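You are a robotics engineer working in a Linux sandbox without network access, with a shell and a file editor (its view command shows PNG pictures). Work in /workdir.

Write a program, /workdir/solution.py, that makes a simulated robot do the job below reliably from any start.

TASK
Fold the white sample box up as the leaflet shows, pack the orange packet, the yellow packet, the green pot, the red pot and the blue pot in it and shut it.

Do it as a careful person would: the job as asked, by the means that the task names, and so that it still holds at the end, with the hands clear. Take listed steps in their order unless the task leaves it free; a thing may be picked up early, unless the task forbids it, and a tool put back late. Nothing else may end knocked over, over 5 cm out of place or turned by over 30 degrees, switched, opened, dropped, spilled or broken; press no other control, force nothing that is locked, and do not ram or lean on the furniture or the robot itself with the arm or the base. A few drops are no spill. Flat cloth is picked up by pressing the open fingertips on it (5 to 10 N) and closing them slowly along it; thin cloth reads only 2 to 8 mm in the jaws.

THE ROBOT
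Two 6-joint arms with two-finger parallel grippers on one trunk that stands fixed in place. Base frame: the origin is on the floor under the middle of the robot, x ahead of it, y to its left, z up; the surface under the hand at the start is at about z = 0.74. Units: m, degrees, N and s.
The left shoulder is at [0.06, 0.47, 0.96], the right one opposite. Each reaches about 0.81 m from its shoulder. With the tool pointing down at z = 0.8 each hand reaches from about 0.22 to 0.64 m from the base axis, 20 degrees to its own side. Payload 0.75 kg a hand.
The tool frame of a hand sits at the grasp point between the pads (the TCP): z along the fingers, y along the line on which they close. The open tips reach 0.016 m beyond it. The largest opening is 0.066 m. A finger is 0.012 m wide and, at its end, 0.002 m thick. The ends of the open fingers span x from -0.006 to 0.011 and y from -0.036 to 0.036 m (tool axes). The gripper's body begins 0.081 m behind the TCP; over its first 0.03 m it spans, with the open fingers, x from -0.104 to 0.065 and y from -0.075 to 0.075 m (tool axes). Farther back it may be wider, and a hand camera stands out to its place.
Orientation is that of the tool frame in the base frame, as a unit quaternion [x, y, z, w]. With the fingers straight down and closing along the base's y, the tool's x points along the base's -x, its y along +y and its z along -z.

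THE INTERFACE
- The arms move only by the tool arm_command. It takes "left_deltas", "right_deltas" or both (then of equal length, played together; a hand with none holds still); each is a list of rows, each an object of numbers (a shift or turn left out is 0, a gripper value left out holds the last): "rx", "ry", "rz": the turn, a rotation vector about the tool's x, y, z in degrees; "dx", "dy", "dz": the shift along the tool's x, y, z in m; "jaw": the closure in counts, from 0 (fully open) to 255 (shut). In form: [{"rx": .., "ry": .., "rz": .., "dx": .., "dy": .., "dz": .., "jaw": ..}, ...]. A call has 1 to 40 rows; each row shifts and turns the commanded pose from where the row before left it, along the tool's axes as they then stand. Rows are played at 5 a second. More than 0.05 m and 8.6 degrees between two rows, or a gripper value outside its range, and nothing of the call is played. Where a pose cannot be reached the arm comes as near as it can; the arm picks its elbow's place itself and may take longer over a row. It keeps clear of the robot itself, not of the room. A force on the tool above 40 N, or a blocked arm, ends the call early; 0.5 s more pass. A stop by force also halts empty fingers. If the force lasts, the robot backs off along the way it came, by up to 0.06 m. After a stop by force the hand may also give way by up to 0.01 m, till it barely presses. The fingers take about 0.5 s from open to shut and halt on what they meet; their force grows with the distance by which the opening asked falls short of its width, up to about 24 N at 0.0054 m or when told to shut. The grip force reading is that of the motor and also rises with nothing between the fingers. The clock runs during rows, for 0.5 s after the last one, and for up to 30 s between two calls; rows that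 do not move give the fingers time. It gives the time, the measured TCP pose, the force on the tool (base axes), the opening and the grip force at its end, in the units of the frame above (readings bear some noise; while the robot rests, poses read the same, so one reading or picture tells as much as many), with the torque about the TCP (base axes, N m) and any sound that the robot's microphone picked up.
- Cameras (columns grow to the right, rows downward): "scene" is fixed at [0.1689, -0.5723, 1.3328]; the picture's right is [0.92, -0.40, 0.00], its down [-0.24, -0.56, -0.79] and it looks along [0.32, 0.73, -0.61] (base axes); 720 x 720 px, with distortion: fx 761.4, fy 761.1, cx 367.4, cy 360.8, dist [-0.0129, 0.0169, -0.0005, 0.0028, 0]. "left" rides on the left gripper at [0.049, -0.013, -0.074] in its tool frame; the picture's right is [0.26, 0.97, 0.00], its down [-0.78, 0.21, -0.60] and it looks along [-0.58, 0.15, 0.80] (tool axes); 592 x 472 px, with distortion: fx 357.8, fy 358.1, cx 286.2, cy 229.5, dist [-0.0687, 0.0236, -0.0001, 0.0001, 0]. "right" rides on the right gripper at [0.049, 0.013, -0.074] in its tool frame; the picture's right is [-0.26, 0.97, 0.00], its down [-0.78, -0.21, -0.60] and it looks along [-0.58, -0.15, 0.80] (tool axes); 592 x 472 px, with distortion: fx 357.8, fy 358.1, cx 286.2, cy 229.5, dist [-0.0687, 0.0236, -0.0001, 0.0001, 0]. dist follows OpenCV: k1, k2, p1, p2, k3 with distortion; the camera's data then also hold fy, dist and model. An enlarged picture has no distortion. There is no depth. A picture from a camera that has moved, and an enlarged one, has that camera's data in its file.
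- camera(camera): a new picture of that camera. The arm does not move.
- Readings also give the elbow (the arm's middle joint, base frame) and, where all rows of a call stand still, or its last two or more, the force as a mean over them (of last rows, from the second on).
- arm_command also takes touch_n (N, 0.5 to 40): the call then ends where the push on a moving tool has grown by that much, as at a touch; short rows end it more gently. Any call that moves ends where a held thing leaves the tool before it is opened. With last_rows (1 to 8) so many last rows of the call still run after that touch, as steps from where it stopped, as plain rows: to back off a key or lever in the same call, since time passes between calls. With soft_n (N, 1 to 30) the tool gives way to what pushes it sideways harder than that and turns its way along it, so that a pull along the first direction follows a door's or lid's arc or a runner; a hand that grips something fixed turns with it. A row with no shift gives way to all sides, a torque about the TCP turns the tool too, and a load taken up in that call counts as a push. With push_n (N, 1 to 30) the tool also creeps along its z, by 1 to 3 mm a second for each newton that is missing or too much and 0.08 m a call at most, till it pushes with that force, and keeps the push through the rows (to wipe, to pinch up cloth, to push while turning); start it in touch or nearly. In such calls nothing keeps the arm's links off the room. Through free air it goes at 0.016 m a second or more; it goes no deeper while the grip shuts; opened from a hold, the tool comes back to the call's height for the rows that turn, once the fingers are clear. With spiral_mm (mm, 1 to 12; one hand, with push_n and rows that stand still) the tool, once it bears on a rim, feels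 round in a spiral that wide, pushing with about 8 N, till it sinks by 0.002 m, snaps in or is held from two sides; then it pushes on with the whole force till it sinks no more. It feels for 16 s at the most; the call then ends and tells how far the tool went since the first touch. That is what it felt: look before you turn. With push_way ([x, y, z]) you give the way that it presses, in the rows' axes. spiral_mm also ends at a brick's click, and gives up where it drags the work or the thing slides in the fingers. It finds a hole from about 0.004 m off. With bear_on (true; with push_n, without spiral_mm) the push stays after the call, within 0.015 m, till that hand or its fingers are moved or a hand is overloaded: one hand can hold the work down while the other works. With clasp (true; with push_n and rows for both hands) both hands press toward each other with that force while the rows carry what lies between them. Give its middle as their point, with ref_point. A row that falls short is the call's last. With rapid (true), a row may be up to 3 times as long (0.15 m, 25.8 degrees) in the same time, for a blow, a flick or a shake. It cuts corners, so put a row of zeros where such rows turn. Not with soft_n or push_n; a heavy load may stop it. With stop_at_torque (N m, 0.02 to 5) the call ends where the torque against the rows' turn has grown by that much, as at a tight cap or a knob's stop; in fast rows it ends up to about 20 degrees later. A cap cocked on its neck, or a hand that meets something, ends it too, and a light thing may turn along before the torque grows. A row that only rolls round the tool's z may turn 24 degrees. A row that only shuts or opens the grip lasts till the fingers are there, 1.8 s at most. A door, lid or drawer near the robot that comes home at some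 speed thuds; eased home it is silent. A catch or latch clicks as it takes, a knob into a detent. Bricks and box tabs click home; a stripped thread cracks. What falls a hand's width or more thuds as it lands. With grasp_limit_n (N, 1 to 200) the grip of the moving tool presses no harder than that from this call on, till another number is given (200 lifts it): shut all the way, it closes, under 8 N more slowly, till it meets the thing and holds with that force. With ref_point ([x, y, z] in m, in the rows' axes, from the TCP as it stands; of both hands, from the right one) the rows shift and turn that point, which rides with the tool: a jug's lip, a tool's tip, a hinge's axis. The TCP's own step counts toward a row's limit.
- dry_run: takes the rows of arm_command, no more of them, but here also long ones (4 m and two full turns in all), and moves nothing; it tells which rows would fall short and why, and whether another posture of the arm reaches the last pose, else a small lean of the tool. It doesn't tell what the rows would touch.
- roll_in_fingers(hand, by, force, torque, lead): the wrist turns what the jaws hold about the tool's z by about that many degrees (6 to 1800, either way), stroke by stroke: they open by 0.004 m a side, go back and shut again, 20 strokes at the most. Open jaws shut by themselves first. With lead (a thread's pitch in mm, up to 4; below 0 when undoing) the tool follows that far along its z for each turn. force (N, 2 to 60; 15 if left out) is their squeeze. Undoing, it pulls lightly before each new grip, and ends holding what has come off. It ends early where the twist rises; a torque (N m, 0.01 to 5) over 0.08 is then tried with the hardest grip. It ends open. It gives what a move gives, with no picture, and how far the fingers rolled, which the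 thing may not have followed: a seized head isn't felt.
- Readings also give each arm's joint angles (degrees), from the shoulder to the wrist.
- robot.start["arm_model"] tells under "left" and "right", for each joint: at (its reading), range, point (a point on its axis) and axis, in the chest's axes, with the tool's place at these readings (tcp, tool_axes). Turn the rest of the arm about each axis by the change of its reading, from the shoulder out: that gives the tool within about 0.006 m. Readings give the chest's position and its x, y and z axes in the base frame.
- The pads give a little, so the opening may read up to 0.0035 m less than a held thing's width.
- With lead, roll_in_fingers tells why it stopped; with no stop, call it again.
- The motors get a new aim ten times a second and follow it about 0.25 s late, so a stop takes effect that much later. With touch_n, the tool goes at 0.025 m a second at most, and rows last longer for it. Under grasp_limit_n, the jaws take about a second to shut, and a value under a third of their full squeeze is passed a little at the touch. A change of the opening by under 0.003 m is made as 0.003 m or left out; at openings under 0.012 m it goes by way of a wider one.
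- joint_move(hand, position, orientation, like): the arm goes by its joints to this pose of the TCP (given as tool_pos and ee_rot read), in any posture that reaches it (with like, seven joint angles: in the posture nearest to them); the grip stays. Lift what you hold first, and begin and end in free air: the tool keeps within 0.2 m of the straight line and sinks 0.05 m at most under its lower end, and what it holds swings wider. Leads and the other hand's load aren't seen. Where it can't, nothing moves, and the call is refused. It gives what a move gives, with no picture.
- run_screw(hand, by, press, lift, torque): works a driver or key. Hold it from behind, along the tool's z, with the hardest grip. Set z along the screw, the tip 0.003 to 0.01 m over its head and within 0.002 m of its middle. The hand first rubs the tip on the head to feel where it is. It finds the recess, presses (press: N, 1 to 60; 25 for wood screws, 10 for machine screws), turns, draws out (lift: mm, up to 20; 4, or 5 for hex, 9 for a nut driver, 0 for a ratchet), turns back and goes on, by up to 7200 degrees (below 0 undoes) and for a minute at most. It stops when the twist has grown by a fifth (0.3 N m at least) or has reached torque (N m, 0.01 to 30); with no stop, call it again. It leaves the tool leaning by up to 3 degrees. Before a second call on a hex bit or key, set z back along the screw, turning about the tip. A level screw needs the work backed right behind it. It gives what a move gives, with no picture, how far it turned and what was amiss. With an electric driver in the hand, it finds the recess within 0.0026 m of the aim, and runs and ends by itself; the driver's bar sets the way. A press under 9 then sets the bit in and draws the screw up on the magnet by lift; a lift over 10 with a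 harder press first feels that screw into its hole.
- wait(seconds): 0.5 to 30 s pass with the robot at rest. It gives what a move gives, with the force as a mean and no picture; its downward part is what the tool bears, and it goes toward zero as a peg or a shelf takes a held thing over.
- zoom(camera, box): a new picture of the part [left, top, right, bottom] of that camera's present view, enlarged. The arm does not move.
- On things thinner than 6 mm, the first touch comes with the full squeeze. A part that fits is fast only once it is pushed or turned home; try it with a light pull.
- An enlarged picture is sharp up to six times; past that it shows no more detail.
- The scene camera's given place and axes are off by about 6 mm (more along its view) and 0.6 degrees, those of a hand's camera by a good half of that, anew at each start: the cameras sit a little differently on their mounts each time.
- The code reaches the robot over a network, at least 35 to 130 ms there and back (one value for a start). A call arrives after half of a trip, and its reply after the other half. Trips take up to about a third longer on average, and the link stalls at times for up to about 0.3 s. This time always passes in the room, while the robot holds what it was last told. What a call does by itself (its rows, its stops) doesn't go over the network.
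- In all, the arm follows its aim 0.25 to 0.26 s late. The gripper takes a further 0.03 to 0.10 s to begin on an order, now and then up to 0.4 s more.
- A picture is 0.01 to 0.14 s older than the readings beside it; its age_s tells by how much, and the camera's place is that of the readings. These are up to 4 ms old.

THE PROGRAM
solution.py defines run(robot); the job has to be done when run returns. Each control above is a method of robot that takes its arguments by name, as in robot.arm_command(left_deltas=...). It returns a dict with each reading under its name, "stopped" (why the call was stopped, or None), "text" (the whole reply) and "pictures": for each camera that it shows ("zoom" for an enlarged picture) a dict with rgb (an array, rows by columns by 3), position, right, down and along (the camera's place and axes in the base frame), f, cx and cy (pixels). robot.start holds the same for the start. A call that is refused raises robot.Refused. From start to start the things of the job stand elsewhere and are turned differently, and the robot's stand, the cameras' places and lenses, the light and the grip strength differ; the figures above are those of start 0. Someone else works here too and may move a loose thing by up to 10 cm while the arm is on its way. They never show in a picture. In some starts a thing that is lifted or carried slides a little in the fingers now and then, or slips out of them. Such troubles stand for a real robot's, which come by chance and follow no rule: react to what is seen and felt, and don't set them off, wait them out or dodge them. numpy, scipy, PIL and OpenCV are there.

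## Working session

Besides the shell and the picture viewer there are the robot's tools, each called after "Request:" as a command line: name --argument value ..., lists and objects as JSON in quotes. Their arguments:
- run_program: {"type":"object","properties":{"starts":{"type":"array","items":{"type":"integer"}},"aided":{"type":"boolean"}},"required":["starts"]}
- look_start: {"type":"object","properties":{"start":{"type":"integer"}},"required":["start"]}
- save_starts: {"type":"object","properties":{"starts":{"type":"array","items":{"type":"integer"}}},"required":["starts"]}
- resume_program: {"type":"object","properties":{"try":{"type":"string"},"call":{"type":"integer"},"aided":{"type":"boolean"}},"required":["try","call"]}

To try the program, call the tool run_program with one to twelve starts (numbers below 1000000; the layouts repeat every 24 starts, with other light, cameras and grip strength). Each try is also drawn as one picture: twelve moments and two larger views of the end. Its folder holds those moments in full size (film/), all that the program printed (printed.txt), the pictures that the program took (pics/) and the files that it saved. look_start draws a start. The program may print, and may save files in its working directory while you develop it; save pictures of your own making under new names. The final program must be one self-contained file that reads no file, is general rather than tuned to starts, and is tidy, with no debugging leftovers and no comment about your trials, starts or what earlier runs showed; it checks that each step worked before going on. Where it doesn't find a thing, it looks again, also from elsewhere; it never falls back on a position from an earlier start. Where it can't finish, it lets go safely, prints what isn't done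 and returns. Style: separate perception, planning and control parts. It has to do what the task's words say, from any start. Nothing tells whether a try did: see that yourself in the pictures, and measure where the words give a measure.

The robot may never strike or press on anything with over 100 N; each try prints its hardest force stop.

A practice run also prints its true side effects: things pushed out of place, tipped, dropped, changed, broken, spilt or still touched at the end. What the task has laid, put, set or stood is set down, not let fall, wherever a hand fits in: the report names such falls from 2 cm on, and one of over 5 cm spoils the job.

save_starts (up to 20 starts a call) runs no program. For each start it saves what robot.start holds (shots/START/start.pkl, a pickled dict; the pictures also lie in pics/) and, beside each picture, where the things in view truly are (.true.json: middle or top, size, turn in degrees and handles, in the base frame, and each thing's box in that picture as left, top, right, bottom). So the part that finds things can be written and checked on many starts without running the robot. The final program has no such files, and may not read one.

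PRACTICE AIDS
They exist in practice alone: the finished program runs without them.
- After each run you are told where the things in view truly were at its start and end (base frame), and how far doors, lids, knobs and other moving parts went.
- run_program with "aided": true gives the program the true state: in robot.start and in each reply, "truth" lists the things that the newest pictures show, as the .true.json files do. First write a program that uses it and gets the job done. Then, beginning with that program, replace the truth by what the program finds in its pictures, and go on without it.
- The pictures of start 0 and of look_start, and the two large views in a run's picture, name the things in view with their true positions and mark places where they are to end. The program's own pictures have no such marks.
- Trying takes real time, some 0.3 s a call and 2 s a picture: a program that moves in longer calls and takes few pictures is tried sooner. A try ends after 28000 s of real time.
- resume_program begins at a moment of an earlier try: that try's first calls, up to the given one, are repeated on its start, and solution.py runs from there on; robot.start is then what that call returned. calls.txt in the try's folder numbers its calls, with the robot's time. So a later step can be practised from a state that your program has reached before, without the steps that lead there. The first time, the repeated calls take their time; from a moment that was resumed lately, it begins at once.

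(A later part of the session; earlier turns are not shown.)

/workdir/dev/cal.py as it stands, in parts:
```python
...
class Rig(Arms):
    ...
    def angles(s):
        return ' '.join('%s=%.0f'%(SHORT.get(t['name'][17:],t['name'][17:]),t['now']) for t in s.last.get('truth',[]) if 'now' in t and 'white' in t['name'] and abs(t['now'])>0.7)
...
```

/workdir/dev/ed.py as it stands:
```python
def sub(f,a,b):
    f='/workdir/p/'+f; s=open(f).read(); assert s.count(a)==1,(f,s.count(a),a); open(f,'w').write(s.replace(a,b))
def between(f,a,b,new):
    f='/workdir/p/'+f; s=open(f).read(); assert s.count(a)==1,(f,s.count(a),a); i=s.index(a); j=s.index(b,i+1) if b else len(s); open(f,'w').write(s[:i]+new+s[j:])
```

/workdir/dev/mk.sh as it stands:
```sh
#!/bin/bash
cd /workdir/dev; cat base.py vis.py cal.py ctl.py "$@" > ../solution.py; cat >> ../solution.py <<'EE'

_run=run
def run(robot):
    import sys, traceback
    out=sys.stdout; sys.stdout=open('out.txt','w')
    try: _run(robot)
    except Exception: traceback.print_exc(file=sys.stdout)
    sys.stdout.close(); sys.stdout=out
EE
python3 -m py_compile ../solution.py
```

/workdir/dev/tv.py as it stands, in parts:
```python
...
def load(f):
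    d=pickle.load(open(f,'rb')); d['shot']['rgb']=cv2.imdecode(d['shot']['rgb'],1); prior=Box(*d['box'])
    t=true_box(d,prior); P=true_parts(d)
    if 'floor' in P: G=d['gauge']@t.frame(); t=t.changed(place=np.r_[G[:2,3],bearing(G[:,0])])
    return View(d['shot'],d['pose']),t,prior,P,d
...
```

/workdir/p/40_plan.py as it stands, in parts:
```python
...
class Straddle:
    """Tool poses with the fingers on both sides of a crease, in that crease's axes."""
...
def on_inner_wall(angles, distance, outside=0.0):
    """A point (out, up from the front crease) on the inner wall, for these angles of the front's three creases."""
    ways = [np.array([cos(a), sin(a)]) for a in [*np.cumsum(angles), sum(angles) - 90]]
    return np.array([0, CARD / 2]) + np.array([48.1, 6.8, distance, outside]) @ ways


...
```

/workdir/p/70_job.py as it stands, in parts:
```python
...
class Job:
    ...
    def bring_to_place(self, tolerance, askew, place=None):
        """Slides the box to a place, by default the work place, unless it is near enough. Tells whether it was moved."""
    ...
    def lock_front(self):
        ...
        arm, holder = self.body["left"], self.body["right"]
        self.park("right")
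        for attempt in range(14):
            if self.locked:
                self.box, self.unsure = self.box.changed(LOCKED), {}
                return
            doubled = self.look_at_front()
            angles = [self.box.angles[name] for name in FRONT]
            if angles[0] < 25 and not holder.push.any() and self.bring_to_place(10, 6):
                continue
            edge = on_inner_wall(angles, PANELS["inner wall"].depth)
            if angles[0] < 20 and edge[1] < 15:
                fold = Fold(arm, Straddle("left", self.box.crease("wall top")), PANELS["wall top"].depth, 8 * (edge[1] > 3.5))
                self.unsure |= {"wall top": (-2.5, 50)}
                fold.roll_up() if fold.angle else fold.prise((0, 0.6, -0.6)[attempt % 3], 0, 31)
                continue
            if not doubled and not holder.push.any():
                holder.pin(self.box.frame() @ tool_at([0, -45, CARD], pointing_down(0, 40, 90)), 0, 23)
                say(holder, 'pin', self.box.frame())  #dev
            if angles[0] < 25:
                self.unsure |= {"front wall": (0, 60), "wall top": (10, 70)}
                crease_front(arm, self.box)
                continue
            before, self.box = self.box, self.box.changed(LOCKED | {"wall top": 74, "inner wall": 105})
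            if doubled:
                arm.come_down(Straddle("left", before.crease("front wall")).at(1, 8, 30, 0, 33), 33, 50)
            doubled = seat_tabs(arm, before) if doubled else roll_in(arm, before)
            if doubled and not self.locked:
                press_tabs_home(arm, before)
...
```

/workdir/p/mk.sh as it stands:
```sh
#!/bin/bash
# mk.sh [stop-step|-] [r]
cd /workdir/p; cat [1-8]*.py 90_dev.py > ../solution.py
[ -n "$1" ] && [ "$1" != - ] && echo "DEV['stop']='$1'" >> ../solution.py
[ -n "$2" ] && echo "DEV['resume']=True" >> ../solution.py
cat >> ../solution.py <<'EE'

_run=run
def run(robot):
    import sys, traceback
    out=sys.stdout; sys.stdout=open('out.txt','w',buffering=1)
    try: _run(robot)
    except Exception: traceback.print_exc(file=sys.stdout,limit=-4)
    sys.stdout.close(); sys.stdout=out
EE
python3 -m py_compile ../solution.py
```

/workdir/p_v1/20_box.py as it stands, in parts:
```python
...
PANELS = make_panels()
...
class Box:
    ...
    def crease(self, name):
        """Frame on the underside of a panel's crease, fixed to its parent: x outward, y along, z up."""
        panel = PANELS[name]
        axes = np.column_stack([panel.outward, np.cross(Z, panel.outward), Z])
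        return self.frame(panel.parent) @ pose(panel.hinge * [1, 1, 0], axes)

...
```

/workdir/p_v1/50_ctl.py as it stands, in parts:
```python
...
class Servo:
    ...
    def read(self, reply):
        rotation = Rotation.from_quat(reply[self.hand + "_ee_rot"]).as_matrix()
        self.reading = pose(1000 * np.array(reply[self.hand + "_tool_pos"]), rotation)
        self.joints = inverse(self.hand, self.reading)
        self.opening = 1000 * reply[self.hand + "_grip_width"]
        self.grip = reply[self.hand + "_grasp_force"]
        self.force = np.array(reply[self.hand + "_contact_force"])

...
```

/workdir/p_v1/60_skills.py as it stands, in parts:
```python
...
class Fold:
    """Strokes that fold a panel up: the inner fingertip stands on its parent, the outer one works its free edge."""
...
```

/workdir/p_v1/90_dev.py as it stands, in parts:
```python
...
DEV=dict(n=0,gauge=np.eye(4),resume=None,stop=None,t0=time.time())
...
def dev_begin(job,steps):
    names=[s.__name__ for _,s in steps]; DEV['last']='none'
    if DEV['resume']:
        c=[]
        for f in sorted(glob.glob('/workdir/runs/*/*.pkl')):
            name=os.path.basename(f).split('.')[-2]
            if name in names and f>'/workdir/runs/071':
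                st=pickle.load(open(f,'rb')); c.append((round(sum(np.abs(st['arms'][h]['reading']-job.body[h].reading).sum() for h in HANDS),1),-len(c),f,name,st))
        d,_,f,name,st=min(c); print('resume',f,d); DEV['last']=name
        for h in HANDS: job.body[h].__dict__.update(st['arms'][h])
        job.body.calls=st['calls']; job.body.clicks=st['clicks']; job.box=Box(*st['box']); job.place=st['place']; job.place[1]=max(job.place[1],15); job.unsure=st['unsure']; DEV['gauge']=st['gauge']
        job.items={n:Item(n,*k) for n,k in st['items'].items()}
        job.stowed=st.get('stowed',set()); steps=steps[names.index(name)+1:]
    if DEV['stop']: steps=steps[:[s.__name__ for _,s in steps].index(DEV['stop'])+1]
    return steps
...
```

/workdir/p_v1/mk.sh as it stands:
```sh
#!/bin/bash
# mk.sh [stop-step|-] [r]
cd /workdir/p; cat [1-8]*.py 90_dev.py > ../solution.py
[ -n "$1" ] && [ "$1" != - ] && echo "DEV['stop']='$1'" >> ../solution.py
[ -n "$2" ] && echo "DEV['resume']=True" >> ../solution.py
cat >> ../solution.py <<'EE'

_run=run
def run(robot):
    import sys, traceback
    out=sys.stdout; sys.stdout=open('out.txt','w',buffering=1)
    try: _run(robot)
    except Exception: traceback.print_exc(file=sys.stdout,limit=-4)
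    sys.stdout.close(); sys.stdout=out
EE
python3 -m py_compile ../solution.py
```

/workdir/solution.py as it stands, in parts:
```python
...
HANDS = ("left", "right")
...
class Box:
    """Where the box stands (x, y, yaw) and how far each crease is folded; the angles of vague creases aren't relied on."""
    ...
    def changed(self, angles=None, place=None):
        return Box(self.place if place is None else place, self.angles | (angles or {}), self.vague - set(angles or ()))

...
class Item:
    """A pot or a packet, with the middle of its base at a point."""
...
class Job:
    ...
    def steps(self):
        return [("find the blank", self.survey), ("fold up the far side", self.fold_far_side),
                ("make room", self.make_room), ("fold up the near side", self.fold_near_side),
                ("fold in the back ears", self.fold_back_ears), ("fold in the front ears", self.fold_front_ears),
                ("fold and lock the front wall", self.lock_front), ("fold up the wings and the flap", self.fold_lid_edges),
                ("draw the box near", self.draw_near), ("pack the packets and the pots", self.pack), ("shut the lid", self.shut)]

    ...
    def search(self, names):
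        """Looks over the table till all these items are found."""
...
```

View /workdir/f143.jpg

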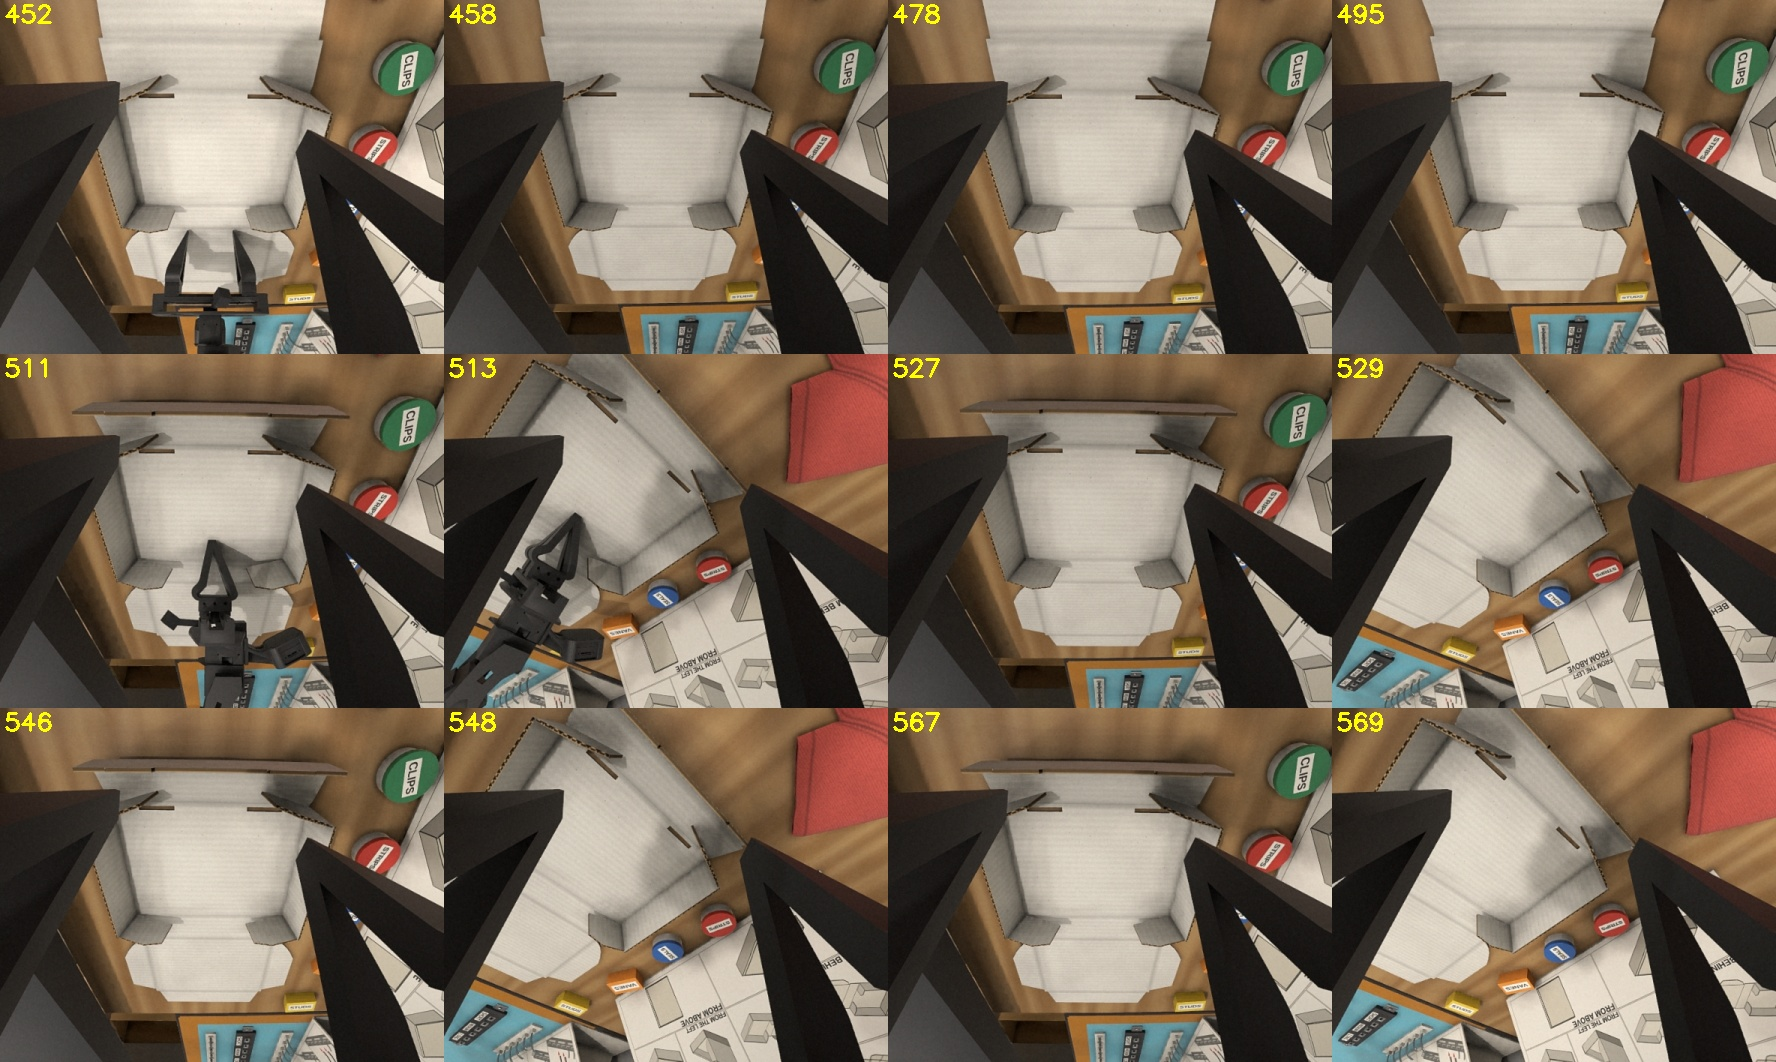

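```bash
cd /workdir; cp -r p p_v2; python3 - <<'E'
exec(open('/workdir/dev/ed.py').read())
sub('70_job.py','''            if angles[0] < 25 and not holder.push.any() and self.bring_to_place(10, 6):
                continue
            edge = on_inner_wall(angles, PANELS["inner wall"].depth)
            if angles[0] < 20 and edge[1] < 15:
                fold = Fold(arm, Straddle("left", self.box.crease("wall top")), PANELS["wall top"].depth, 8 * (edge[1] > 3.5))
''','''            edge_height = on_inner_wall(angles, PANELS["inner wall"].depth)[1]
            creased = angles[0] >= 25 or edge_height > 58
            if not creased and not holder.push.any() and self.bring_to_place(10, 6):
                continue
            if angles[0] < 20 and edge_height < 15:
                fold = Fold(arm, Straddle("left", self.box.crease("wall top")), PANELS["wall top"].depth, 8 * (edge_height > 3.5))
''')
sub('70_job.py','''            if angles[0] < 25:
                self.unsure |= {"front wall": (0, 60)''','''            if not creased:
                self.unsure |= {"front wall": (0, 60)''')
E
cd p; ./mk.sh lock_front; sed -n 400,462p ../runs/102_start143/calls.txt | tr '\n' ';'
```

```text
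400 802.4 s joint_move;401 805.8 s arm_command;402 805.8 s camera;403 808.4 s arm_command;404 809.2 s joint_move;405 812.8 s arm_command;406 814.4 s arm_command;407 814.5 s camera;408 818.5 s arm_command;409 820.3 s arm_command;410 821.3 s arm_command;411 822.5 s arm_command;412 823.7 s arm_command;413 824.9 s arm_command;414 826.8 s arm_command;415 828.1 s arm_command;416 829.5 s arm_command;417 835.7 s arm_command;418 841.9 s arm_command;419 848.3 s arm_command;420 850.8 s arm_command;421 852.8 s arm_command;422 856.3 s wait;423 858.5 s arm_command;424 859.3 s joint_move;425 863.7 s arm_command;426 863.7 s camera;427 868.1 s arm_command;428 869.9 s arm_command;429 870.9 s arm_command;430 872.0 s arm_command;431 873.2 s arm_command;432 874.4 s arm_command;433 875.6 s arm_command;434 882.2 s arm_command;435 884.6 s arm_command;436 886.7 s arm_command;437 888.8 s arm_command;438 893.4 s wait;439 895.9 s arm_command;440 896.7 s joint_move;441 901.1 s arm_command;442 901.2 s camera;443 905.5 s arm_command;444 908.3 s arm_command;445 909.3 s arm_command;446 910.7 s arm_command;447 911.9 s arm_command;448 913.0 s arm_command;449 917.2 s arm_command;450 919.6 s arm_command;451 922.2 s arm_command;452 924.8 s arm_command;453 929.0 s arm_command;454 932.8 s arm_command;455 936.1 s arm_command;456 936.9 s joint_move;457 941.3 s arm_command;458 941.4 s camera;459 946.8 s arm_command;460 946.8 s camera;461 955.2 s arm_command;462 957.6 s arm_command;
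```

Request:
run_program --starts '[143]' --aided true

```text
start 143: the program ran to its end; ended at 1122 s after 557 calls; force stops 1, the hardest at 40 N; side effects: none; picture: runs/103_start143/film.png
truly, at the start (base frame, m): white sample box middle [0.338, 0.108, 0.741], turned -176.0 degrees; orange packet middle [0.546, -0.102, 0.75], turned -90.0 degrees; white sample box inside top [0.338, 0.106, 0.743], turned -176.0 degrees; yellow packet middle [0.55, -0.235, 0.75], turned 5.0 degrees; green pot middle [0.53, 0.193, 0.75], turned -74.0 degrees; red pot middle [0.538, 0.106, 0.75], turned -106.0 degrees; blue pot middle [0.527, 0.009, 0.75], turned 170.0 degrees; white sample box front wall middle [0.331, 0.213, 0.741], turned to -0.0 degrees (shut 90.0, open 0.0); white sample box wall top middle [0.329, 0.24, 0.741], turned to -0.0 degrees (shut 90.0, open 0.0); white sample box inner wall middle [0.327, 0.267, 0.741], turned to -0.0 degrees (shut 90.0, open 0.0); white sample box left front ear middle [0.456, 0.223, 0.741], turned to -0.0 degrees (shut 90.0, open 0.0); white sample box left side middle [0.463, 0.116, 0.741], turned to 0.0 degrees (shut 90.0, open 0.0); white sample box right front ear middle [0.205, 0.206, 0.741], turned to -0.0 degrees (shut 90.0, open 0.0); upright grey clip middle [0.375, -0.518, 0.753], turned -90.0 degrees; white sample box right side middle [0.213, 0.099, 0.741], turned to 0.0 degrees (shut 90.0, open 0.0); upright grey clip middle [0.375, -0.482, 0.753], turned -90.0 degrees
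truly, at the end (base frame, m): white sample box middle [0.38, 0.085, 0.742], turned 180.0 degrees; orange packet middle [0.575, -0.102, 0.75], turned -117.0 degrees; white sample box inside top [0.38, 0.083, 0.743], turned 180.0 degrees; yellow packet middle [0.55, -0.235, 0.75], turned 5.0 degrees; green pot middle [0.569, 0.192, 0.75], turned -74.0 degrees; red pot middle [0.569, 0.105, 0.75], turned -105.0 degrees; blue pot middle [0.559, 0.011, 0.75], turned 171.0 degrees; white sample box wall top middle [0.38, 0.164, 0.79], turned to 80.3 degrees (shut 90.0, open 0.0); white sample box inner wall middle [0.38, 0.16, 0.767], turned to 98.7 degrees (shut 90.0, open 0.0); white sample box front wall middle [0.38, 0.167, 0.766], turned to 89.5 degrees (shut 90.0, open 0.0); white sample box left front ear middle [0.453, 0.163, 0.766], turned to 89.6 degrees (shut 90.0, open 0.0); white sample box right front ear middle [0.308, 0.164, 0.765], turned to 89.6 degrees (shut 90.0, open 0.0); white sample box left side middle [0.482, 0.085, 0.766], turned to 88.7 degrees (shut 90.0, open 0.0); white sample box right side middle [0.279, 0.085, 0.766], turned to 90.1 degrees (shut 90.0, open 0.0); white sample box left back ear middle [0.455, 0.004, 0.766], turned to 85.4 degrees (shut 90.0, open 0.0); white sample box right back ear middle [0.306, 0.006, 0.765], turned to 88.8 degrees (shut 90.0, open 0.0)
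truly, parts that move: white sample box front wall turns from 90 (shut) to 0 (open) degrees: -0 at the start, -0.1 to 90.6 on the way, 89.5 at the end; white sample box wall top turns from 90 (shut) to 0 (open) degrees: -0 at the start, -0 to 102.8 on the way, 80.3 at the end; white sample box inner wall turns from 90 (shut) to 0 (open) degrees: -0 at the start, -1.2 to 109.1 on the way, 98.7 at the end; white sample box left front ear turns from 90 (shut) to 0 (open) degrees: -0 at the start, -7 to 124.4 on the way, 89.6 at the end; white sample box left side turns from 90 (shut) to 0 (open) degrees: 0 at the start, 0 to 137.9 on the way, 88.7 at the end; white sample box right front ear turns from 90 (shut) to 0 (open) degrees: -0 at the start, -27.9 to 121.4 on the way, 89.6 at the end; white sample box right side turns from 90 (shut) to 0 (open) degrees: 0 at the start, 0 to 146.7 on the way, 90.1 at the end; white sample box lid flap turns from 90 (shut) to 0 (open) degrees: 0 at the start, 0 to 0 on the way, 0 at the end
```

```bash
cd /workdir; sed -n '/DONE fold_front_ears/,$p' runs/103_start143/out.txt | grep -v "^  \. *\(-\?[0-9]*,\|press\|slide\|push\|ready\)" | cut -c1-190 | sed 's/EFF=[0-9-]* //; s/ENF=[0-9-]* //; s/E[FN]B=[0-9-]* //g; s/S[FN]=[0-9-]* //g' | head -50; ls runs/103_start143/*.pkl | grep -v '/[vm][0-9]'; grep -n "class Arm" -A22 p/50_ctl.py; sed -n '/    def read/,/    def /p' p/50_ctl.py
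```

```text
== DONE fold_front_ears call 448 t 884 real 837
LOOK 043 l m449 348 0.94  [381.  91.  -0.] err [0.2 0.9 0.1] 
  . B o-0.6  l tip [-5.6  1.9  2.4] miss [-1. -2.  2.] F [-5. -5. 27.] w65.6 g0 @385,87,2,-1
  . close o-0.6 l tip [-5.5  1.7  2.1] miss [-2. -2.  1.] F [-0. -2. 30.] w63.2 g2 @385,87,2,-1
  . close o-0.4 l tip [-5.3  2.2  2.3] miss [-2. -3.  1.] F [-3. -4. 24.] w60.0 g2 @385,88,2,-1
  . close o-0.3 l tip [-5.4  2.2  2.1] miss [-2. -3.  1.] F [-1. -3. 30.] w57.6 g3 @385,88,2,-1
  . close o0.3 l tip [-5.3  2.1  2.1] miss [-3. -3.  1.] F [ 1. -1. 31.] w57.2 g10 @385,88,2,-1
  . close o0.8 l tip [-5.   2.1  2.4] miss [-3. -2.  1.] F [ 2.  0. 27.] w56.8 g21 @384,88,2,-1
  . nip o2.6 l tip [-1.7  2.7  2.3] miss [-2. -3.  1.] F [ 1. -1. 28.] w53.4 g9 WT=2 @384,88,2,-1
  . roll14 o15.0 l tip [-1.5  2.5  2.7] miss [-2. -3.  1.] F [ 4.  3. 24.] w52.8 g8 IW=9 WT=9 @384,88,2,-1
  . roll24 o29.5 l tip [-1.7  2.1  3.3] miss [ 0. -2.  0.] F [ 3.  3. 27.] w51.8 g8 IW=15 WT=22 @384,88,2,-1
LOOK 044 l m469 350 0.93  [382.  91.  -0.] err [ 0.2  1.  -0.1] *WT=5(7)
  . pinch o1.1 l tip [-6.4  0.4  2.2] miss [-1. -1.  1.] F [-1. -2. 26.] w58.4 g8 WT=7 @385,87,2,-1
  . roll46 o42.2 l tip [-6.8 -0.3  3.6] miss [-1.  0.  0.] F [ 6.  6. 25.] w53.8 g4 IW=14 WT=47 @385,87,2,-1
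LOOK 045 l m485 347 0.93  [382.  92.  -0.] err [0.5 1.1 0.1] *WT=20(23)
  . pin      r tip [  0.5 -44.2   4.5] miss [-0. -1. -0.] F [ 5.  6. 25.] w0.0 g16 @384,87,1,-1
  . pinch    l tip [67.5  0.1 36.9] miss [ 0. -0.  1.] F [-3. -5. -1.] w2.0 g22 IW=4 WT=32 FW=12 @384,86,1,-1
  . bend     l tip [20.  -1.  49.3] miss [ 3.  1. -2.] F [3. 3. 4.] w2.0 g22 IW=12 WT=93 FW=26 @384,86,1,-1
LOOK 046 l m507 398 0.73  [380.  90.  -0.] err [-0.3  1.2  0. ] *FW=33(33) *WT=49(-)
LOOK 047 l m507 229 0.67 LOST [380.  90.  -1.] err [ 0.4  2.3 -0.1] *FW=41(33) *WT=37(-) SN=83(76)
LOOK 048 l m507 565 0.74  [380.  89.  -0.] err [0.6 0.6 0.1] *FW=39(33) *WT=39(-)
  . squeeze  l tip [-9.8  4.2 17. ] miss [ 7. -4.  0.] F [-8. -2. -9.] w21.8 g18 IW=64 FW=89 WT=95 @382,85,3,0 tilt1
  . squeeze  l tip [-5.8  2.1 17.4] miss [ 3. -2. -0.] F [-4. -2. -8.] w14.2 g16  tab[-13.8   2.3]IW=98 FW=89 WT=73 BW=2 @380,85,4,0 tilt2
  . squeeze  l tip [-3.3  5.3 13. ] miss [ 0. -5.  4.] F [ -4.  -2. -10.] w8.4 g20  tab[-6.3  1.8]FW=90 IW=109 WT=71 @380,85,3,0 tilt1
   TEXT 551 ['heard: click, click']
  . away     l tip [-4.8 -2.4 80.3] miss [ 1.  2. -5.] F [-2. -1. -1.] w29.6 g0  tab[-7.6  0.8]WT=80 IW=99 FW=90 @380,85,1,0
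Done: fold and lock the front wall.
== DONE lock_front call 557 t 1122 real 1098
The box is folded, packed and shut.
runs/103_start143/fold_back_ears.pkl
runs/103_start143/fold_far_side.pkl
runs/103_start143/fold_front_ears.pkl
runs/103_start143/fold_near_side.pkl
runs/103_start143/lock_front.pkl
runs/103_start143/make_room.pkl
runs/103_start143/survey.pkl
117:class Arm(Servo):
118-    """The moves of one arm, while the other holds still."""
119-
120-    def __init__(self, hand, body):
121-        super().__init__(hand, body.reply)
122-        self.body = body
123-
124-    def move(self, *way, **options):
125-        self.body.move(**{self.hand: way}, **options)
126-
127-    def travel(self, goal, width=OPEN, then=()):
128-        """Goes straight through free air, turning the wrist the way round that its joints allow."""
129-        start = self.goal
130-        q0, q1 = inverse(self.hand, start), inverse(self.hand, goal)
131-        count = int(np.ceil(max(np.abs(q1 - q0).max() / 45, 1)))
132-        way = [within_reach(self.hand, pose(blend(start, goal, share)[:3, 3], forward(self.hand, q0 + share * (q1 - q0))[:3, :3]))
133-               for share in np.arange(1, count) / count]
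134-        self.move(*way, To(goal, width), *then, speed=220, swing=42, grip=None if width is None else FULL_GRIP, carrying=width is None)
135-
136-    def come_down(self, goal, width, height=80):
137-        """Travels to above a pose in free air, comes down to it and settles there."""
138-        self.travel(within_reach(self.hand, raised(goal, height)), width)
139-        self.move(goal, To(), speed=GENTLY)
    def read(self, reply):
        rotation = Rotation.from_quat(reply[self.hand + "_ee_rot"]).as_matrix()
        self.reading = pose(1000 * np.array(reply[self.hand + "_tool_pos"]), rotation)
        self.joints = inverse(self.hand, self.reading)
        self.opening = 1000 * reply[self.hand + "_grip_width"]
        self.grip = reply[self.hand + "_grasp_force"]
        self.force = np.array(reply[self.hand + "_contact_force"])

    @property
    def pose(self):
```

```bash
cd /workdir; sed -n 28,42p p/50_ctl.py; sed -n 461,475p runs/102_start143/calls.txt | tr '\n' ';'; python3 - <<'E'
exec(open('/workdir/dev/ed.py').read())
sub('90_dev.py','''    if DEV['stop']: steps=''','''    if DEV.get('force'):
        st=pickle.load(open(DEV['force'],'rb'))
        for h in HANDS: job.body[h].errors=st['arms'][h]['errors']; job.body[h].goal=job.body[h].pose
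        job.box=Box(*st['box']).changed({'wall top':50,'front wall':20}); job.place=st['place']; DEV['gauge']=st['gauge']; job.unsure={"front wall": (0, 60), "wall top": (10, 70)}
        job.items={n:Item(n,*k) for n,k in st['items'].items()}; steps=steps[names.index('lock_front'):]
    if DEV['stop']: steps=''')
E
cd p; ./mk.sh lock_front; sed -i "s|^DEV\['stop'\]='lock_front'|DEV['stop']='lock_front'; DEV['force']='/workdir/runs/103_start143/fold_front_ears.pkl'|" ../solution.py; python3 -m py_compile ../solution.py
```

```text
class Servo:
    """One arm's errors of reading and of following, and the rows that make up for them."""

    def __init__(self, hand, reply):
        self.hand = hand
        self.errors = np.zeros(15)  # joint offsets, camera mount twist, base shift
        self.trim, self.nudge, self.drag = JOINT_SAG.copy(), np.zeros(6), np.zeros(6)
        self.push, self.mount = np.zeros(3), np.eye(4)
        self.read(reply)
        self.width = self.opening
        self.goal, self.goal_joints = self.pose, self.joints
        self.sent = self.target = self.reading

    def read(self, reply):
461 955.2 s arm_command;462 957.6 s arm_command;463 958.6 s arm_command;464 959.6 s arm_command;465 962.2 s arm_command;466 964.7 s arm_command;467 967.7 s arm_command;468 968.5 s joint_move;469 971.6 s arm_command;470 972.4 s joint_move;471 975.2 s arm_command;472 979.4 s arm_command;473 979.5 s camera;474 984.9 s arm_command;475 985.0 s camera;
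```

Request:
resume_program --try "runs/102_start143" --call 472 --aided true

```text
start 143: the program ran to its end; ended at 4166 s after 1537 calls; force stops 0; side effects: none; picture: runs/104_start143/film.png
truly, at the start (base frame, m): white sample box middle [0.338, 0.108, 0.741], turned -176.0 degrees; orange packet middle [0.546, -0.102, 0.75], turned -90.0 degrees; white sample box inside top [0.338, 0.106, 0.743], turned -176.0 degrees; yellow packet middle [0.55, -0.235, 0.75], turned 5.0 degrees; green pot middle [0.53, 0.193, 0.75], turned -74.0 degrees; red pot middle [0.538, 0.106, 0.75], turned -106.0 degrees; blue pot middle [0.527, 0.009, 0.75], turned 170.0 degrees; white sample box front wall middle [0.331, 0.213, 0.741], turned to -0.0 degrees (shut 90.0, open 0.0); white sample box wall top middle [0.329, 0.24, 0.741], turned to -0.0 degrees (shut 90.0, open 0.0); white sample box inner wall middle [0.327, 0.267, 0.741], turned to -0.0 degrees (shut 90.0, open 0.0); white sample box left front ear middle [0.456, 0.223, 0.741], turned to -0.0 degrees (shut 90.0, open 0.0); white sample box left side middle [0.463, 0.116, 0.741], turned to 0.0 degrees (shut 90.0, open 0.0); white sample box right front ear middle [0.205, 0.206, 0.741], turned to -0.0 degrees (shut 90.0, open 0.0); upright grey clip middle [0.375, -0.518, 0.753], turned -90.0 degrees; white sample box right side middle [0.213, 0.099, 0.741], turned to 0.0 degrees (shut 90.0, open 0.0); upright grey clip middle [0.375, -0.482, 0.753], turned -90.0 degrees
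truly, at the end (base frame, m): white sample box middle [0.351, -0.004, 0.742], turned 169.0 degrees; orange packet middle [0.575, -0.103, 0.75], turned -115.0 degrees; white sample box inside top [0.351, -0.006, 0.743], turned 169.0 degrees; yellow packet middle [0.55, -0.235, 0.75], turned 5.0 degrees; green pot middle [0.569, 0.192, 0.75], turned -74.0 degrees; red pot middle [0.571, 0.103, 0.75], turned -107.0 degrees; blue pot middle [0.562, 0.012, 0.75], turned 171.0 degrees; white sample box inner wall middle [0.369, 0.084, 0.794], turned to 73.7 degrees (shut 90.0, open 0.0); white sample box wall top middle [0.373, 0.106, 0.783], turned to 34.3 degrees (shut 90.0, open 0.0); white sample box front wall middle [0.37, 0.091, 0.76], turned to 51.6 degrees (shut 90.0, open 0.0); white sample box left front ear middle [0.439, 0.061, 0.767], turned to 84.8 degrees (shut 90.0, open 0.0); white sample box right front ear middle [0.292, 0.093, 0.77], turned to 80.0 degrees (shut 90.0, open 0.0); white sample box left side middle [0.452, -0.024, 0.766], turned to 86.8 degrees (shut 90.0, open 0.0); white sample box right side middle [0.248, 0.017, 0.765], turned to 80.5 degrees (shut 90.0, open 0.0); white sample box left back ear middle [0.41, -0.097, 0.767], turned to 86.1 degrees (shut 90.0, open 0.0); white sample box right back ear middle [0.259, -0.066, 0.77], turned to 87.2 degrees (shut 90.0, open 0.0)
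truly, parts that move: white sample box front wall turns from 90 (shut) to 0 (open) degrees: -0 at the start, -0.1 to 90.6 on the way, 51.6 at the end; white sample box wall top turns from 90 (shut) to 0 (open) degrees: -0 at the start, -0.1 to 60.5 on the way, 34.3 at the end; white sample box inner wall turns from 90 (shut) to 0 (open) degrees: -0 at the start, -0.1 to 123.4 on the way, 73.7 at the end; white sample box left front ear turns from 90 (shut) to 0 (open) degrees: -0 at the start, -27.9 to 123.6 on the way, 84.8 at the end; white sample box left side turns from 90 (shut) to 0 (open) degrees: 0 at the start, 0 to 146.7 on the way, 86.8 at the end; white sample box right front ear turns from 90 (shut) to 0 (open) degrees: -0 at the start, -28.3 to 122.3 on the way, 80 at the end; white sample box right side turns from 90 (shut) to 0 (open) degrees: 0 at the start, 0 to 147.3 on the way, 80.5 at the end; white sample box lid flap turns from 90 (shut) to 0 (open) degrees: 0 at the start, 0 to 0 on the way, -0 at the end
```

```bash
cd /workdir; cut -c1-170 runs/104_start143/out.txt | sed 's/EFF=[0-9-]* //; s/ENF=[0-9-]* //; s/E[FN]B=[0-9-]* //g; s/S[FN]=[0-9-]* //g; s/miss \[[^]]*\] //' | head -38; echo ...; grep -c squeeze runs/104_start143/out.txt; grep "SETBACK" runs/104_start143/out.txt; echo NORMAL; sed -n '/^LOOK 048/,$p' runs/103_start143/out.txt | cut -c1-170 | sed 's/EFF=[0-9-]* //; s/ENF=[0-9-]* //; s/E[FN]B=[0-9-]* //g; s/S[FN]=[0-9-]* //g; s/miss \[[^]]*\] //' | head -18
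```

```text
LOOK 001 l m1 409 0.75  [377.  84.  -0.] err [-2.5 -1.1  0.2] *FW=18(31) *WT=63(1) IW=1(51) SN=79(73)
LOOK 002 l m1 699 0.72  [380.  86.  -1.] err [ 0.6  1.8 -0.2] *FW=23(31) *WT=59(1) IW=-0(51) SN=82(73)
  . pin      r tip [  0.1 -45.3   4.3] F [ 5.  8. 24.] w0.0 g18 FW=31 IW=51 @382,81,1,-1
  . push     l tip [-0.9 -6.8 76.6] F [3. 2. 2.] w50.6 g0  tab[-7.4 83.4]IW=72 WT=5 FW=58 @382,81,1,-1
  . press    l tip [-20.6  -6.9  63.8] F [-0.  2. 17.] w53.6 g6  tab[-28.7  66.1]WT=7 IW=89 FW=68 @382,80,1,-1
  . press    l tip [-17.4  -6.9  64.1] F [-1. -1.  4.] w51.6 g2  tab[-25.6  66.4]WT=7 IW=90 FW=65 @382,80,1,-1
  . -14,55   l tip [-13.1  -7.3  63.3] F [3. 1. 8.] w43.8 g4  tab[-23.3  66.5]WT=7 IW=91 FW=63 @382,80,1,-1
  . -21,55   l tip [-20.1   1.9  61.3] F [-0. -6.  8.] w43.8 g3  tab[-34.4  63.6]WT=7 IW=89 FW=74 @382,80,1,-1
  . -30,55   l tip [-29.9  -2.8  58.8] F [2. 2. 2.] w45.8 g1  tab[-44.5  58.4]WT=7 IW=87 FW=84 @382,80,1,-1
  . -32,50   l tip [-34.7  -3.2  53.8] F [0. 2. 4.] w46.0 g1  tab[-48.8  50.2]WT=8 IW=91 FW=88 @382,80,1,-1
  . -32,42   l tip [-33.8  -3.7  45.2] F [-3. -4.  4.] w40.2 g2  tab[-46.3  37.2]WT=9 IW=104 FW=89 @381,79,1,-1
  . -31,32   l tip [-34.3  -2.6  35.8] F [-1. -1. 15.] w36.8 g4  tab[-42.2  26.8]WT=14 IW=112 FW=90 @381,79,1,-1
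  . -31,21   l tip [-33.6  -0.2  21.1] F [-3. -1.  7.] w33.4 g2  tab[-33.   16.3]IW=118 FW=90 WT=24 @381,80,1,-1
  . ready    l tip [-31.2   1.5  15.5] F [-7. -1. -3.] w31.6 g4  tab[-30.6  14.5]IW=123 FW=90 WT=22 @381,80,1,-1
  . squeeze  l tip [-1.9  7.5  9.2] F [-4.  0. -7.] w8.4 g20  tab[-6.4  3.1]FW=91 IW=121 WT=58 @377,84,2,-1
  . slide    l tip [-2.4  7.   7. ] F [-0.  3. 12.] w8.6 g11  tab[-6.4  2.9]FW=90 IW=119 WT=60 @377,84,1,-1
  . slide    l tip [-2.3  7.3  2.9] F [-6. -3. 16.] w8.8 g11  tab[-6.4  2.9]FW=90 IW=119 WT=60 @377,84,1,-1
  . away     l tip [ 1.7 -1.2 70.7] F [1. 1. 1.] w29.6 g0  tab[-15.8  64.6]IW=74 WT=33 FW=52 @377,84,1,-1
  . down     l tip [-2.  75.2 50.9] F [  7. -10.  26.] w7.6 g0  tab[-21.8  51.1]IW=88 WT=34 FW=55 @377,84,1,-1
LOOK 003 l m62 155 0.47 LOST [368. 105.   1.] err [-5.3 18.5  1.1] FW=89(52) WT=74(33) IW=105(74) EFF=90(85) SN=87(80) ENF=90(80)
LOOK 004 l m62 146 0.58 LOST [374. 110.  -0.] err [ 0.3 22.9  0.1] FW=89(52) WT=74(33) IW=105(74) EFF=90(85) SN=90(80) ENF=90(80)
LOOK 005 l m62 151 0.47 LOST [372. 111.   0.] err [-1.1 24.6  0.3] FW=90(52) WT=74(33) IW=105(74) EFF=89(85) SN=88(80) ENF=90(80)
LOOK 006 l m68 335 0.95  [373.  88.  -0.] err [-0.6  0.9  0.1] ?FW=54(52) ?WT=61(33) ?IW=38(74) EFF=74(85) ENF=74(80)
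LOOK 007 l m68 607 0.82  [373.  87.   0.] err [-0.7 -0.   0.2] *FW=51(52) *WT=36(33) ?IW=58(74) EFF=74(85) ENF=74(80)
LOOK 008 l m68 995 0.88  [373.  87.  -0.] err [-0.4  0.2  0.2] *FW=51(52) *WT=33(33) *IW=65(74) EFF=74(85) ENF=74(80)
  . pin      r tip [  0.8 -44.1   4.3] F [ 4.  5. 24.] w0.0 g15 IW=74 FW=52 @377,84,1,-1
  . push     l tip [-3.8  1.7 70.5] F [1. 3. 2.] w51.0 g0  tab[-15.8  64.6]IW=74 WT=33 FW=52 @376,83,1,-1
  . press    l tip [-15.3   2.5  50.3] F [-1.  2. 12.] w52.8 g4  tab[-23.9  49.3]WT=34 IW=88 FW=57 @376,83,1,-1
  . press    l tip [-14.4   2.8  51. ] F [-2. -1. -1.] w51.4 g1  tab[-23.9  49.4]WT=34 IW=88 FW=57 @376,83,1,-1
  . -14,55   l tip [-11.8   2.9  51.2] F [-1. -2.  2.] w40.2 g4  tab[-25.3  50.1]WT=34 IW=86 FW=59 @376,83,1,-1
  . -21,55   l tip [-20.2  -2.2  55. ] F [ 3.  3. -4.] w42.2 g2  tab[-39.7  52.6]WT=33 IW=74 FW=75 @376,83,1,-1
  . -30,55   l tip [-30.8  -2.4  57.7] F [ 5. -1. -4.] w47.4 g2  tab[-48.7  44.4]WT=33 IW=74 FW=86 @376,83,1,-1
  . -32,50   l tip [-31.3  -1.9  50. ] F [ 4. -2. -1.] w43.6 g1  tab[-47.1  44.3]WT=33 IW=75 FW=84 @376,82,1,-1
  . -32,42   l tip [-31.7   1.7  40.9] F [ 5.  0. -2.] w37.8 g2  tab[-44.6  30.5]WT=36 IW=87 FW=87 @376,82,1,-1
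  . -31,32   l tip [-34.6   0.3  31.9] F [7. 4. 1.] w36.0 g5  tab[-40.4  22.3]IW=94 WT=38 FW=88 @377,81,1,-1
  . -31,21   l tip [-35.1  -2.1  24.7] F [5. 3. 4.] w34.0 g3  tab[-36.3  17.4]IW=99 FW=89 WT=41 @377,80,1,-1
  . ready    l tip [-26.6   3.2  13.6] F [-2. -1.  2.] w31.2 g1  tab[-24.3   8.6]IW=111 FW=89 WT=46 @377,80,1,-1
  . squeeze  l tip [-6.2  5.1 13.1] F [ -9.  -4. -10.] w8.4 g13  tab[-6.4  3. ]IW=120 FW=90 WT=59 @377,80,2,-1
...
25
SETBACK 861 the front wall does not lock
NORMAL
LOOK 048 l m507 565 0.74  [380.  89.  -0.] err [0.6 0.6 0.1] *FW=39(33) *WT=39(-)
  . push     l tip [-1.8 -2.1 72.9] F [4. 3. 3.] w52.0 g0 WT=74 IW=4 FW=56 @383,85,1,-1
  . press    l tip [-13.6  -2.4  52.7] F [ 3.  3. 14.] w51.8 g4 WT=103 IW=9 FW=55 @383,85,1,-1
  . press    l tip [-12.7  -2.2  53.3] F [ 0. -2.  0.] w50.2 g0 WT=103 IW=9 FW=54 @383,85,1,-1
  . -14,55   l tip [-10.7  -2.2  53.3] F [2. 0. 4.] w41.6 g6 WT=102 IW=8 FW=54 @383,85,1,-1
  . -21,55   l tip [-18.9  -2.5  54.9] F [8. 2. 1.] w43.8 g4 WT=96 IW=7 FW=67 @383,85,1,-1
  . -30,55   l tip [-29.4  -2.5  56. ] F [ 5. -3. -0.] w46.6 g4 WT=84 FW=83 IW=5 @383,84,1,-1
  . -32,50   l tip [-33.5   0.2  51.2] F [ 4. -2. -2.] w44.8 g2 WT=88 FW=87 IW=5 @383,84,1,-1
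  . -32,42   l tip [-34.6   2.   45.6] F [ 3. -1. -0.] w39.8 g3 WT=94 IW=7 FW=90 @383,84,1,-1
  . -31,32   l tip [-34.9   1.5  37.9] F [5. 4. 8.] w36.2 g5 WT=99 IW=16 FW=91 @383,84,1,-1
  . -31,21   l tip [-34.9  -0.2  28.4] F [6. 4. 9.] w34.8 g4 WT=99 IW=30 FW=90 @383,84,1,-1
  . ready    l tip [-27.1   0.1  15.4] F [-3. -2.  2.] w31.4 g2 IW=55 FW=90 WT=98 @383,84,1,-1
  . squeeze  l tip [-9.8  4.2 17. ] F [-8. -2. -9.] w21.8 g18 IW=64 FW=89 WT=95 @382,85,3,0 tilt1
  . ready    l tip [-28.5  -2.7  16.4] F [1. 1. 2.] w29.8 g2 IW=53 FW=88 WT=96 @382,85,1,-1
  . squeeze  l tip [-5.8  2.1 17.4] F [-4. -2. -8.] w14.2 g16  tab[-13.8   2.3]IW=98 FW=89 WT=73 BW=2 @380,85,4,0 til
  . ready    l tip [-29.2  -1.4  16.1] F [ 1. -0.  1.] w30.8 g1  tab[-13.3   2.3]IW=100 FW=89 WT=73 @380,85,1,0
  . squeeze  l tip [-3.3  5.3 13. ] F [ -4.  -2. -10.] w8.4 g20  tab[-6.3  1.8]FW=90 IW=109 WT=71 @380,85,3,0 tilt1
  . slide    l tip [-3.6  5.2 10. ] F [-0.  3.  7.] w8.6 g11  tab[-6.4  1.7]FW=90 IW=108 WT=72 @380,85,1,0
```

```bash
cd /workdir; cp dev/final_v2.py solution.py; python3 - <<'E'
import glob,re
rows=[]
for f in sorted(glob.glob('runs/*/out.txt')):
    if f<'runs/060': continue
    L=open(f).read().split('\n'); on=False; err=None; cur={}
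    for l in L:
        if 'DONE fold_front_ears' in l or (l.startswith('resume') and 'fold_front_ears' in l): on=True; n=0
        if 'DONE lock_front' in l: on=False
        if not on: continue
        m=re.search(r'^LOOK.*err \[\s*(\S+)\s+(\S+)',l)
        if m: err=float(m[2])
        m=re.match(r'  \. (B|nip|roll14|roll24|pinch|roll46) o(\S+)\s+l tip \[\s*(\S+)',l)
        if m:
            a={k:int(v) for k,v in re.findall(r'(IW|WT)=(-?\d+)',l)}
            cur[m[1]]=(float(m[3]),a.get('WT',0),a.get('IW',0))
            if m[1]=='roll24' and cur['roll24'][1]+cur['roll24'][2]>8 and 'B' in cur and 'roll14' in cur:
                rows.append((cur['roll14'][0]+(err or 0),f[5:-8],cur['B'][0],cur['roll14'],cur['roll24'],err)); cur={}
rows.sort()
print(len(rows))
for r in rows[:3]+rows[-14:]: print('%.1f'%r[0],*r[1:])
import numpy as np
print('min WT-IW at roll24',sorted((r[4][1]-r[4][2],r[1],round(r[0],1)) for r in rows)[:8])
print('mean tip',np.mean([r[0] for r in rows]).round(1),np.std([r[0] for r in rows]).round(1))
E
grep -n "def fingertip" -A4 p/*.py; grep -n '"wall top"' p/20_box.py | head -4
```

```text
114
-16.0 072_start21 -17.8 (-15.2, 11, 10) (-15.3, 18, 14) -0.8
-12.5 085_start14 -6.7 (-13.0, 10, 10) (-13.1, 16, 15) 0.5
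-10.7 085_start16 -6.3 (-11.4, 10, 8) (-12.5, 16, 13) 0.7
-2.2 078_start0 -6.8 (-2.7, 12, 8) (-2.9, 18, 13) 0.5
-1.9 085_start12 -6.1 (-3.1, 9, 10) (-9.3, 14, 14) 1.2
-1.8 091_start47 -5.8 (-2.7, 10, 9) (-2.6, 22, 15) 0.9
-1.7 078_start15 -6.0 (-1.8, 10, 9) (-2.2, 16, 14) 0.1
-1.7 082_start10 -5.9 (-1.5, 12, 8) (-1.7, 18, 13) -0.2
-1.4 085_start12 -5.9 (-2.3, 9, 10) (-11.5, 13, 13) 0.9
-1.4 085_start14 -6.4 (-2.4, 11, 8) (-9.5, 16, 12) 1.0
-0.6 103_start143 -5.6 (-1.5, 9, 9) (-1.7, 22, 15) 0.9
-0.3 082_start10 -5.5 (-0.2, 9, 9) (-0.3, 15, 14) -0.1
-0.3 082_start9 -5.5 (-0.8, 9, 9) (-0.8, 14, 14) 0.5
-0.3 082_start9 -6.1 (-0.6, 12, 8) (-0.9, 18, 13) 0.3
1.1 082_start3 -5.4 (0.3, 14, 8) (0.3, 19, 13) 0.8
1.8 085_start13 -5.4 (0.7, 10, 8) (-5.3, 15, 12) 1.1
2.2 082_start9 -5.3 (1.5, 10, 8) (1.4, 16, 13) 0.7
min WT-IW at roll24 [(-16, '085_start12', -5.5), (-5, '085_start12', -7.3), (-4, '085_start12', -8.3), (-4, '085_start12', -6.8), (-3, '085_start12', -10.1), (0, '082_start9', -2.9), (0, '082_start9', -0.3), (0, '085_start1', -8.2)]
mean tip -5.5 3.0
p/10_geom.py:140:def fingertip(side=0, width=0.0):
p/10_geom.py-141-    """Tool coordinates of the inner edge of a fingertip (side +1 or -1), or of the point between both."""
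p/10_geom.py-142-    return np.array([4.0, side * width / 2, 16.0])
p/10_geom.py-143-
p/10_geom.py-144-
39:        ("wall top", "front wall", 129.6, 53.8, [(99.3, 129.6), (99.1, 136.4)]),
40:        ("inner wall", "wall top", 136.4, 47, [(99.1, 136.4), (96.3, 183.4)]),
62:FRONT, BACK = CHAINS = ("front wall", "wall top", "inner wall"), ("back wall", "lid")
```

```bash
cd /workdir; sed -n '/DONE fold_front_ears/,/DONE lock_front/p' runs/085_start12/out.txt | grep "LOOK\|roll24\|roll46\|bend\|squeeze\|DONE\|SETB" | cut -c1-150 | sed 's/EFF=[0-9-]* //; s/ENF=[0-9-]* //; s/E[FN]B=[0-9-]* //g; s/S[FN]=[0-9-]* //g; s/miss \[[^]]*\] //; s/@.*//' | head -24; python3 - <<'E'
import glob,re
rows=[];bend=[]
for f in sorted(glob.glob('runs/*/out.txt')):
    if f<'runs/086': continue
    on=False; last=None
    for l in open(f):
        if 'DONE fold_front_ears' in l or (l.startswith('resume') and 'fold_front_ears' in l): on=True
        if 'DONE lock_front' in l: on=False
        if not on: continue
        m=re.match(r'  \. (roll24|roll46|bend)',l)
        if m:
            a={k:int(v) for k,v in re.findall(r'(IW|WT)=(-?\d+)',l)}
            if a: rows.append((m[1],a.get('WT',0),a.get('IW',0),f[5:-8]))
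for k in ('roll24','roll46','bend'):
    r=[x for x in rows if x[0]==k]; print(k,len(r),sorted((x[1]-x[2],x[1],x[2],x[3]) for x in r)[:6])
E
```

```text
== DONE fold_front_ears call 497 t 991 real 1304
LOOK 046 l m498 343 0.91  [380.  89.   0.] err [0.1 0.9 0.2] 
  . roll24 o23.7 l tip [-9.2 -1.   3.9] F [13.  4. 27.] w52.8 g5 IW=14 WT=14 
LOOK 047 l m517 344 0.92  [380.  81.  -1.] err [-0.3  0.9  0.2] *WT=-1(0)
  . roll24 o24.2 l tip [-11.   -0.8   4. ] F [13.  5. 27.] w53.1 g5 IW=14 WT=14 
LOOK 048 l m535 351 0.93  [379.  72.  -1.] err [-0.1  0.9  0.1] *WT=-0(0)
LOOK 049 l m537 235 0.96  [380.  72.  -1.] err [0.3 0.5 0.1] 
LOOK 050 l m551 236 0.95  [381.  90.   0.] err [0.2 0.8 0.1] *SF=74(75)
LOOK 051 l m553 345 0.90  [381.  90.   0.] err [0.4 0.8 0.1] 
  . roll24 o23.1 l tip [-11.5  -1.2   3.8] F [13.  4. 25.] w52.2 g5 IW=13 WT=14 
LOOK 052 l m573 351 0.93  [381.  79.  -0.] err [-0.   1.2 -0. ] *WT=-1(0)
LOOK 053 l m575 239 0.94  [381.  78.  -0.] err [-0.   0.8 -0. ] 
LOOK 054 l m586 229 0.96  [380.  89.   0.] err [-0.1  0.9  0.1] *SF=73(74)
LOOK 055 l m588 340 0.91  [380.  89.   0.] err [-0.1  1.1  0. ] 
  . roll24 o23.4 l tip [-8.  -1.5  3.8] F [13.  2. 24.] w51.9 g6 IW=13 WT=14 
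LOOK 056 l m609 347 0.94  [382.  82.   0.] err [0.1 1.1 0.1] *WT=-1(0)
  . roll24 o23.7 l tip [-11.7  -2.2   3.8] F [13.  5. 27.] w53.1 g5 IW=13 WT=14 
LOOK 057 l m630 342 0.91  [381.  73.  -0.] err [-0.2  1.   0. ] *WT=-1(1)
LOOK 058 l m632 236 0.97  [381.  72.  -0.] err [0.2 0.5 0. ] 
LOOK 059 l m645 238 0.95  [380.  90.   0.] err [-0.   1.   0.2] *SF=73(73)
LOOK 060 l m647 340 0.90  [380.  90.   0.] err [-0.3  1.   0.2] 
  . roll24 o23.7 l tip [-6.6 -1.1  4. ] F [15.  5. 28.] w52.5 g8 IW=14 WT=14 
LOOK 061 l m668 338 0.91  [381.  85.   1.] err [0.2 0.9 0.3] *WT=-1(0)
  . roll24 o23.4 l tip [-11.3  -0.9   3.8] F [14.  6. 29.] w52.2 g5 IW=13 WT=14 
roll24 26 [(7, 22, 15, '091_start47'), (7, 22, 15, '103_start143'), (8, 23, 15, '091_start44'), (8, 23, 15, '094_start62'), (8, 23, 15, '094_start64'), (9, 24, 15, '091_start10')]
roll46 26 [(32, 46, 14, '092_start31'), (33, 47, 14, '092_start24'), (33, 47, 14, '094_start59'), (33, 47, 14, '094_start64'), (33, 47, 14, '103_start143'), (34, 48, 14, '091_start10')]
bend 26 [(79, 91, 12, '091_start10'), (79, 92, 13, '094_start65'), (80, 92, 12, '091_start46'), (81, 92, 11, '094_start49'), (81, 93, 12, '103_start143'), (82, 92, 10, '091_start30')]
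```

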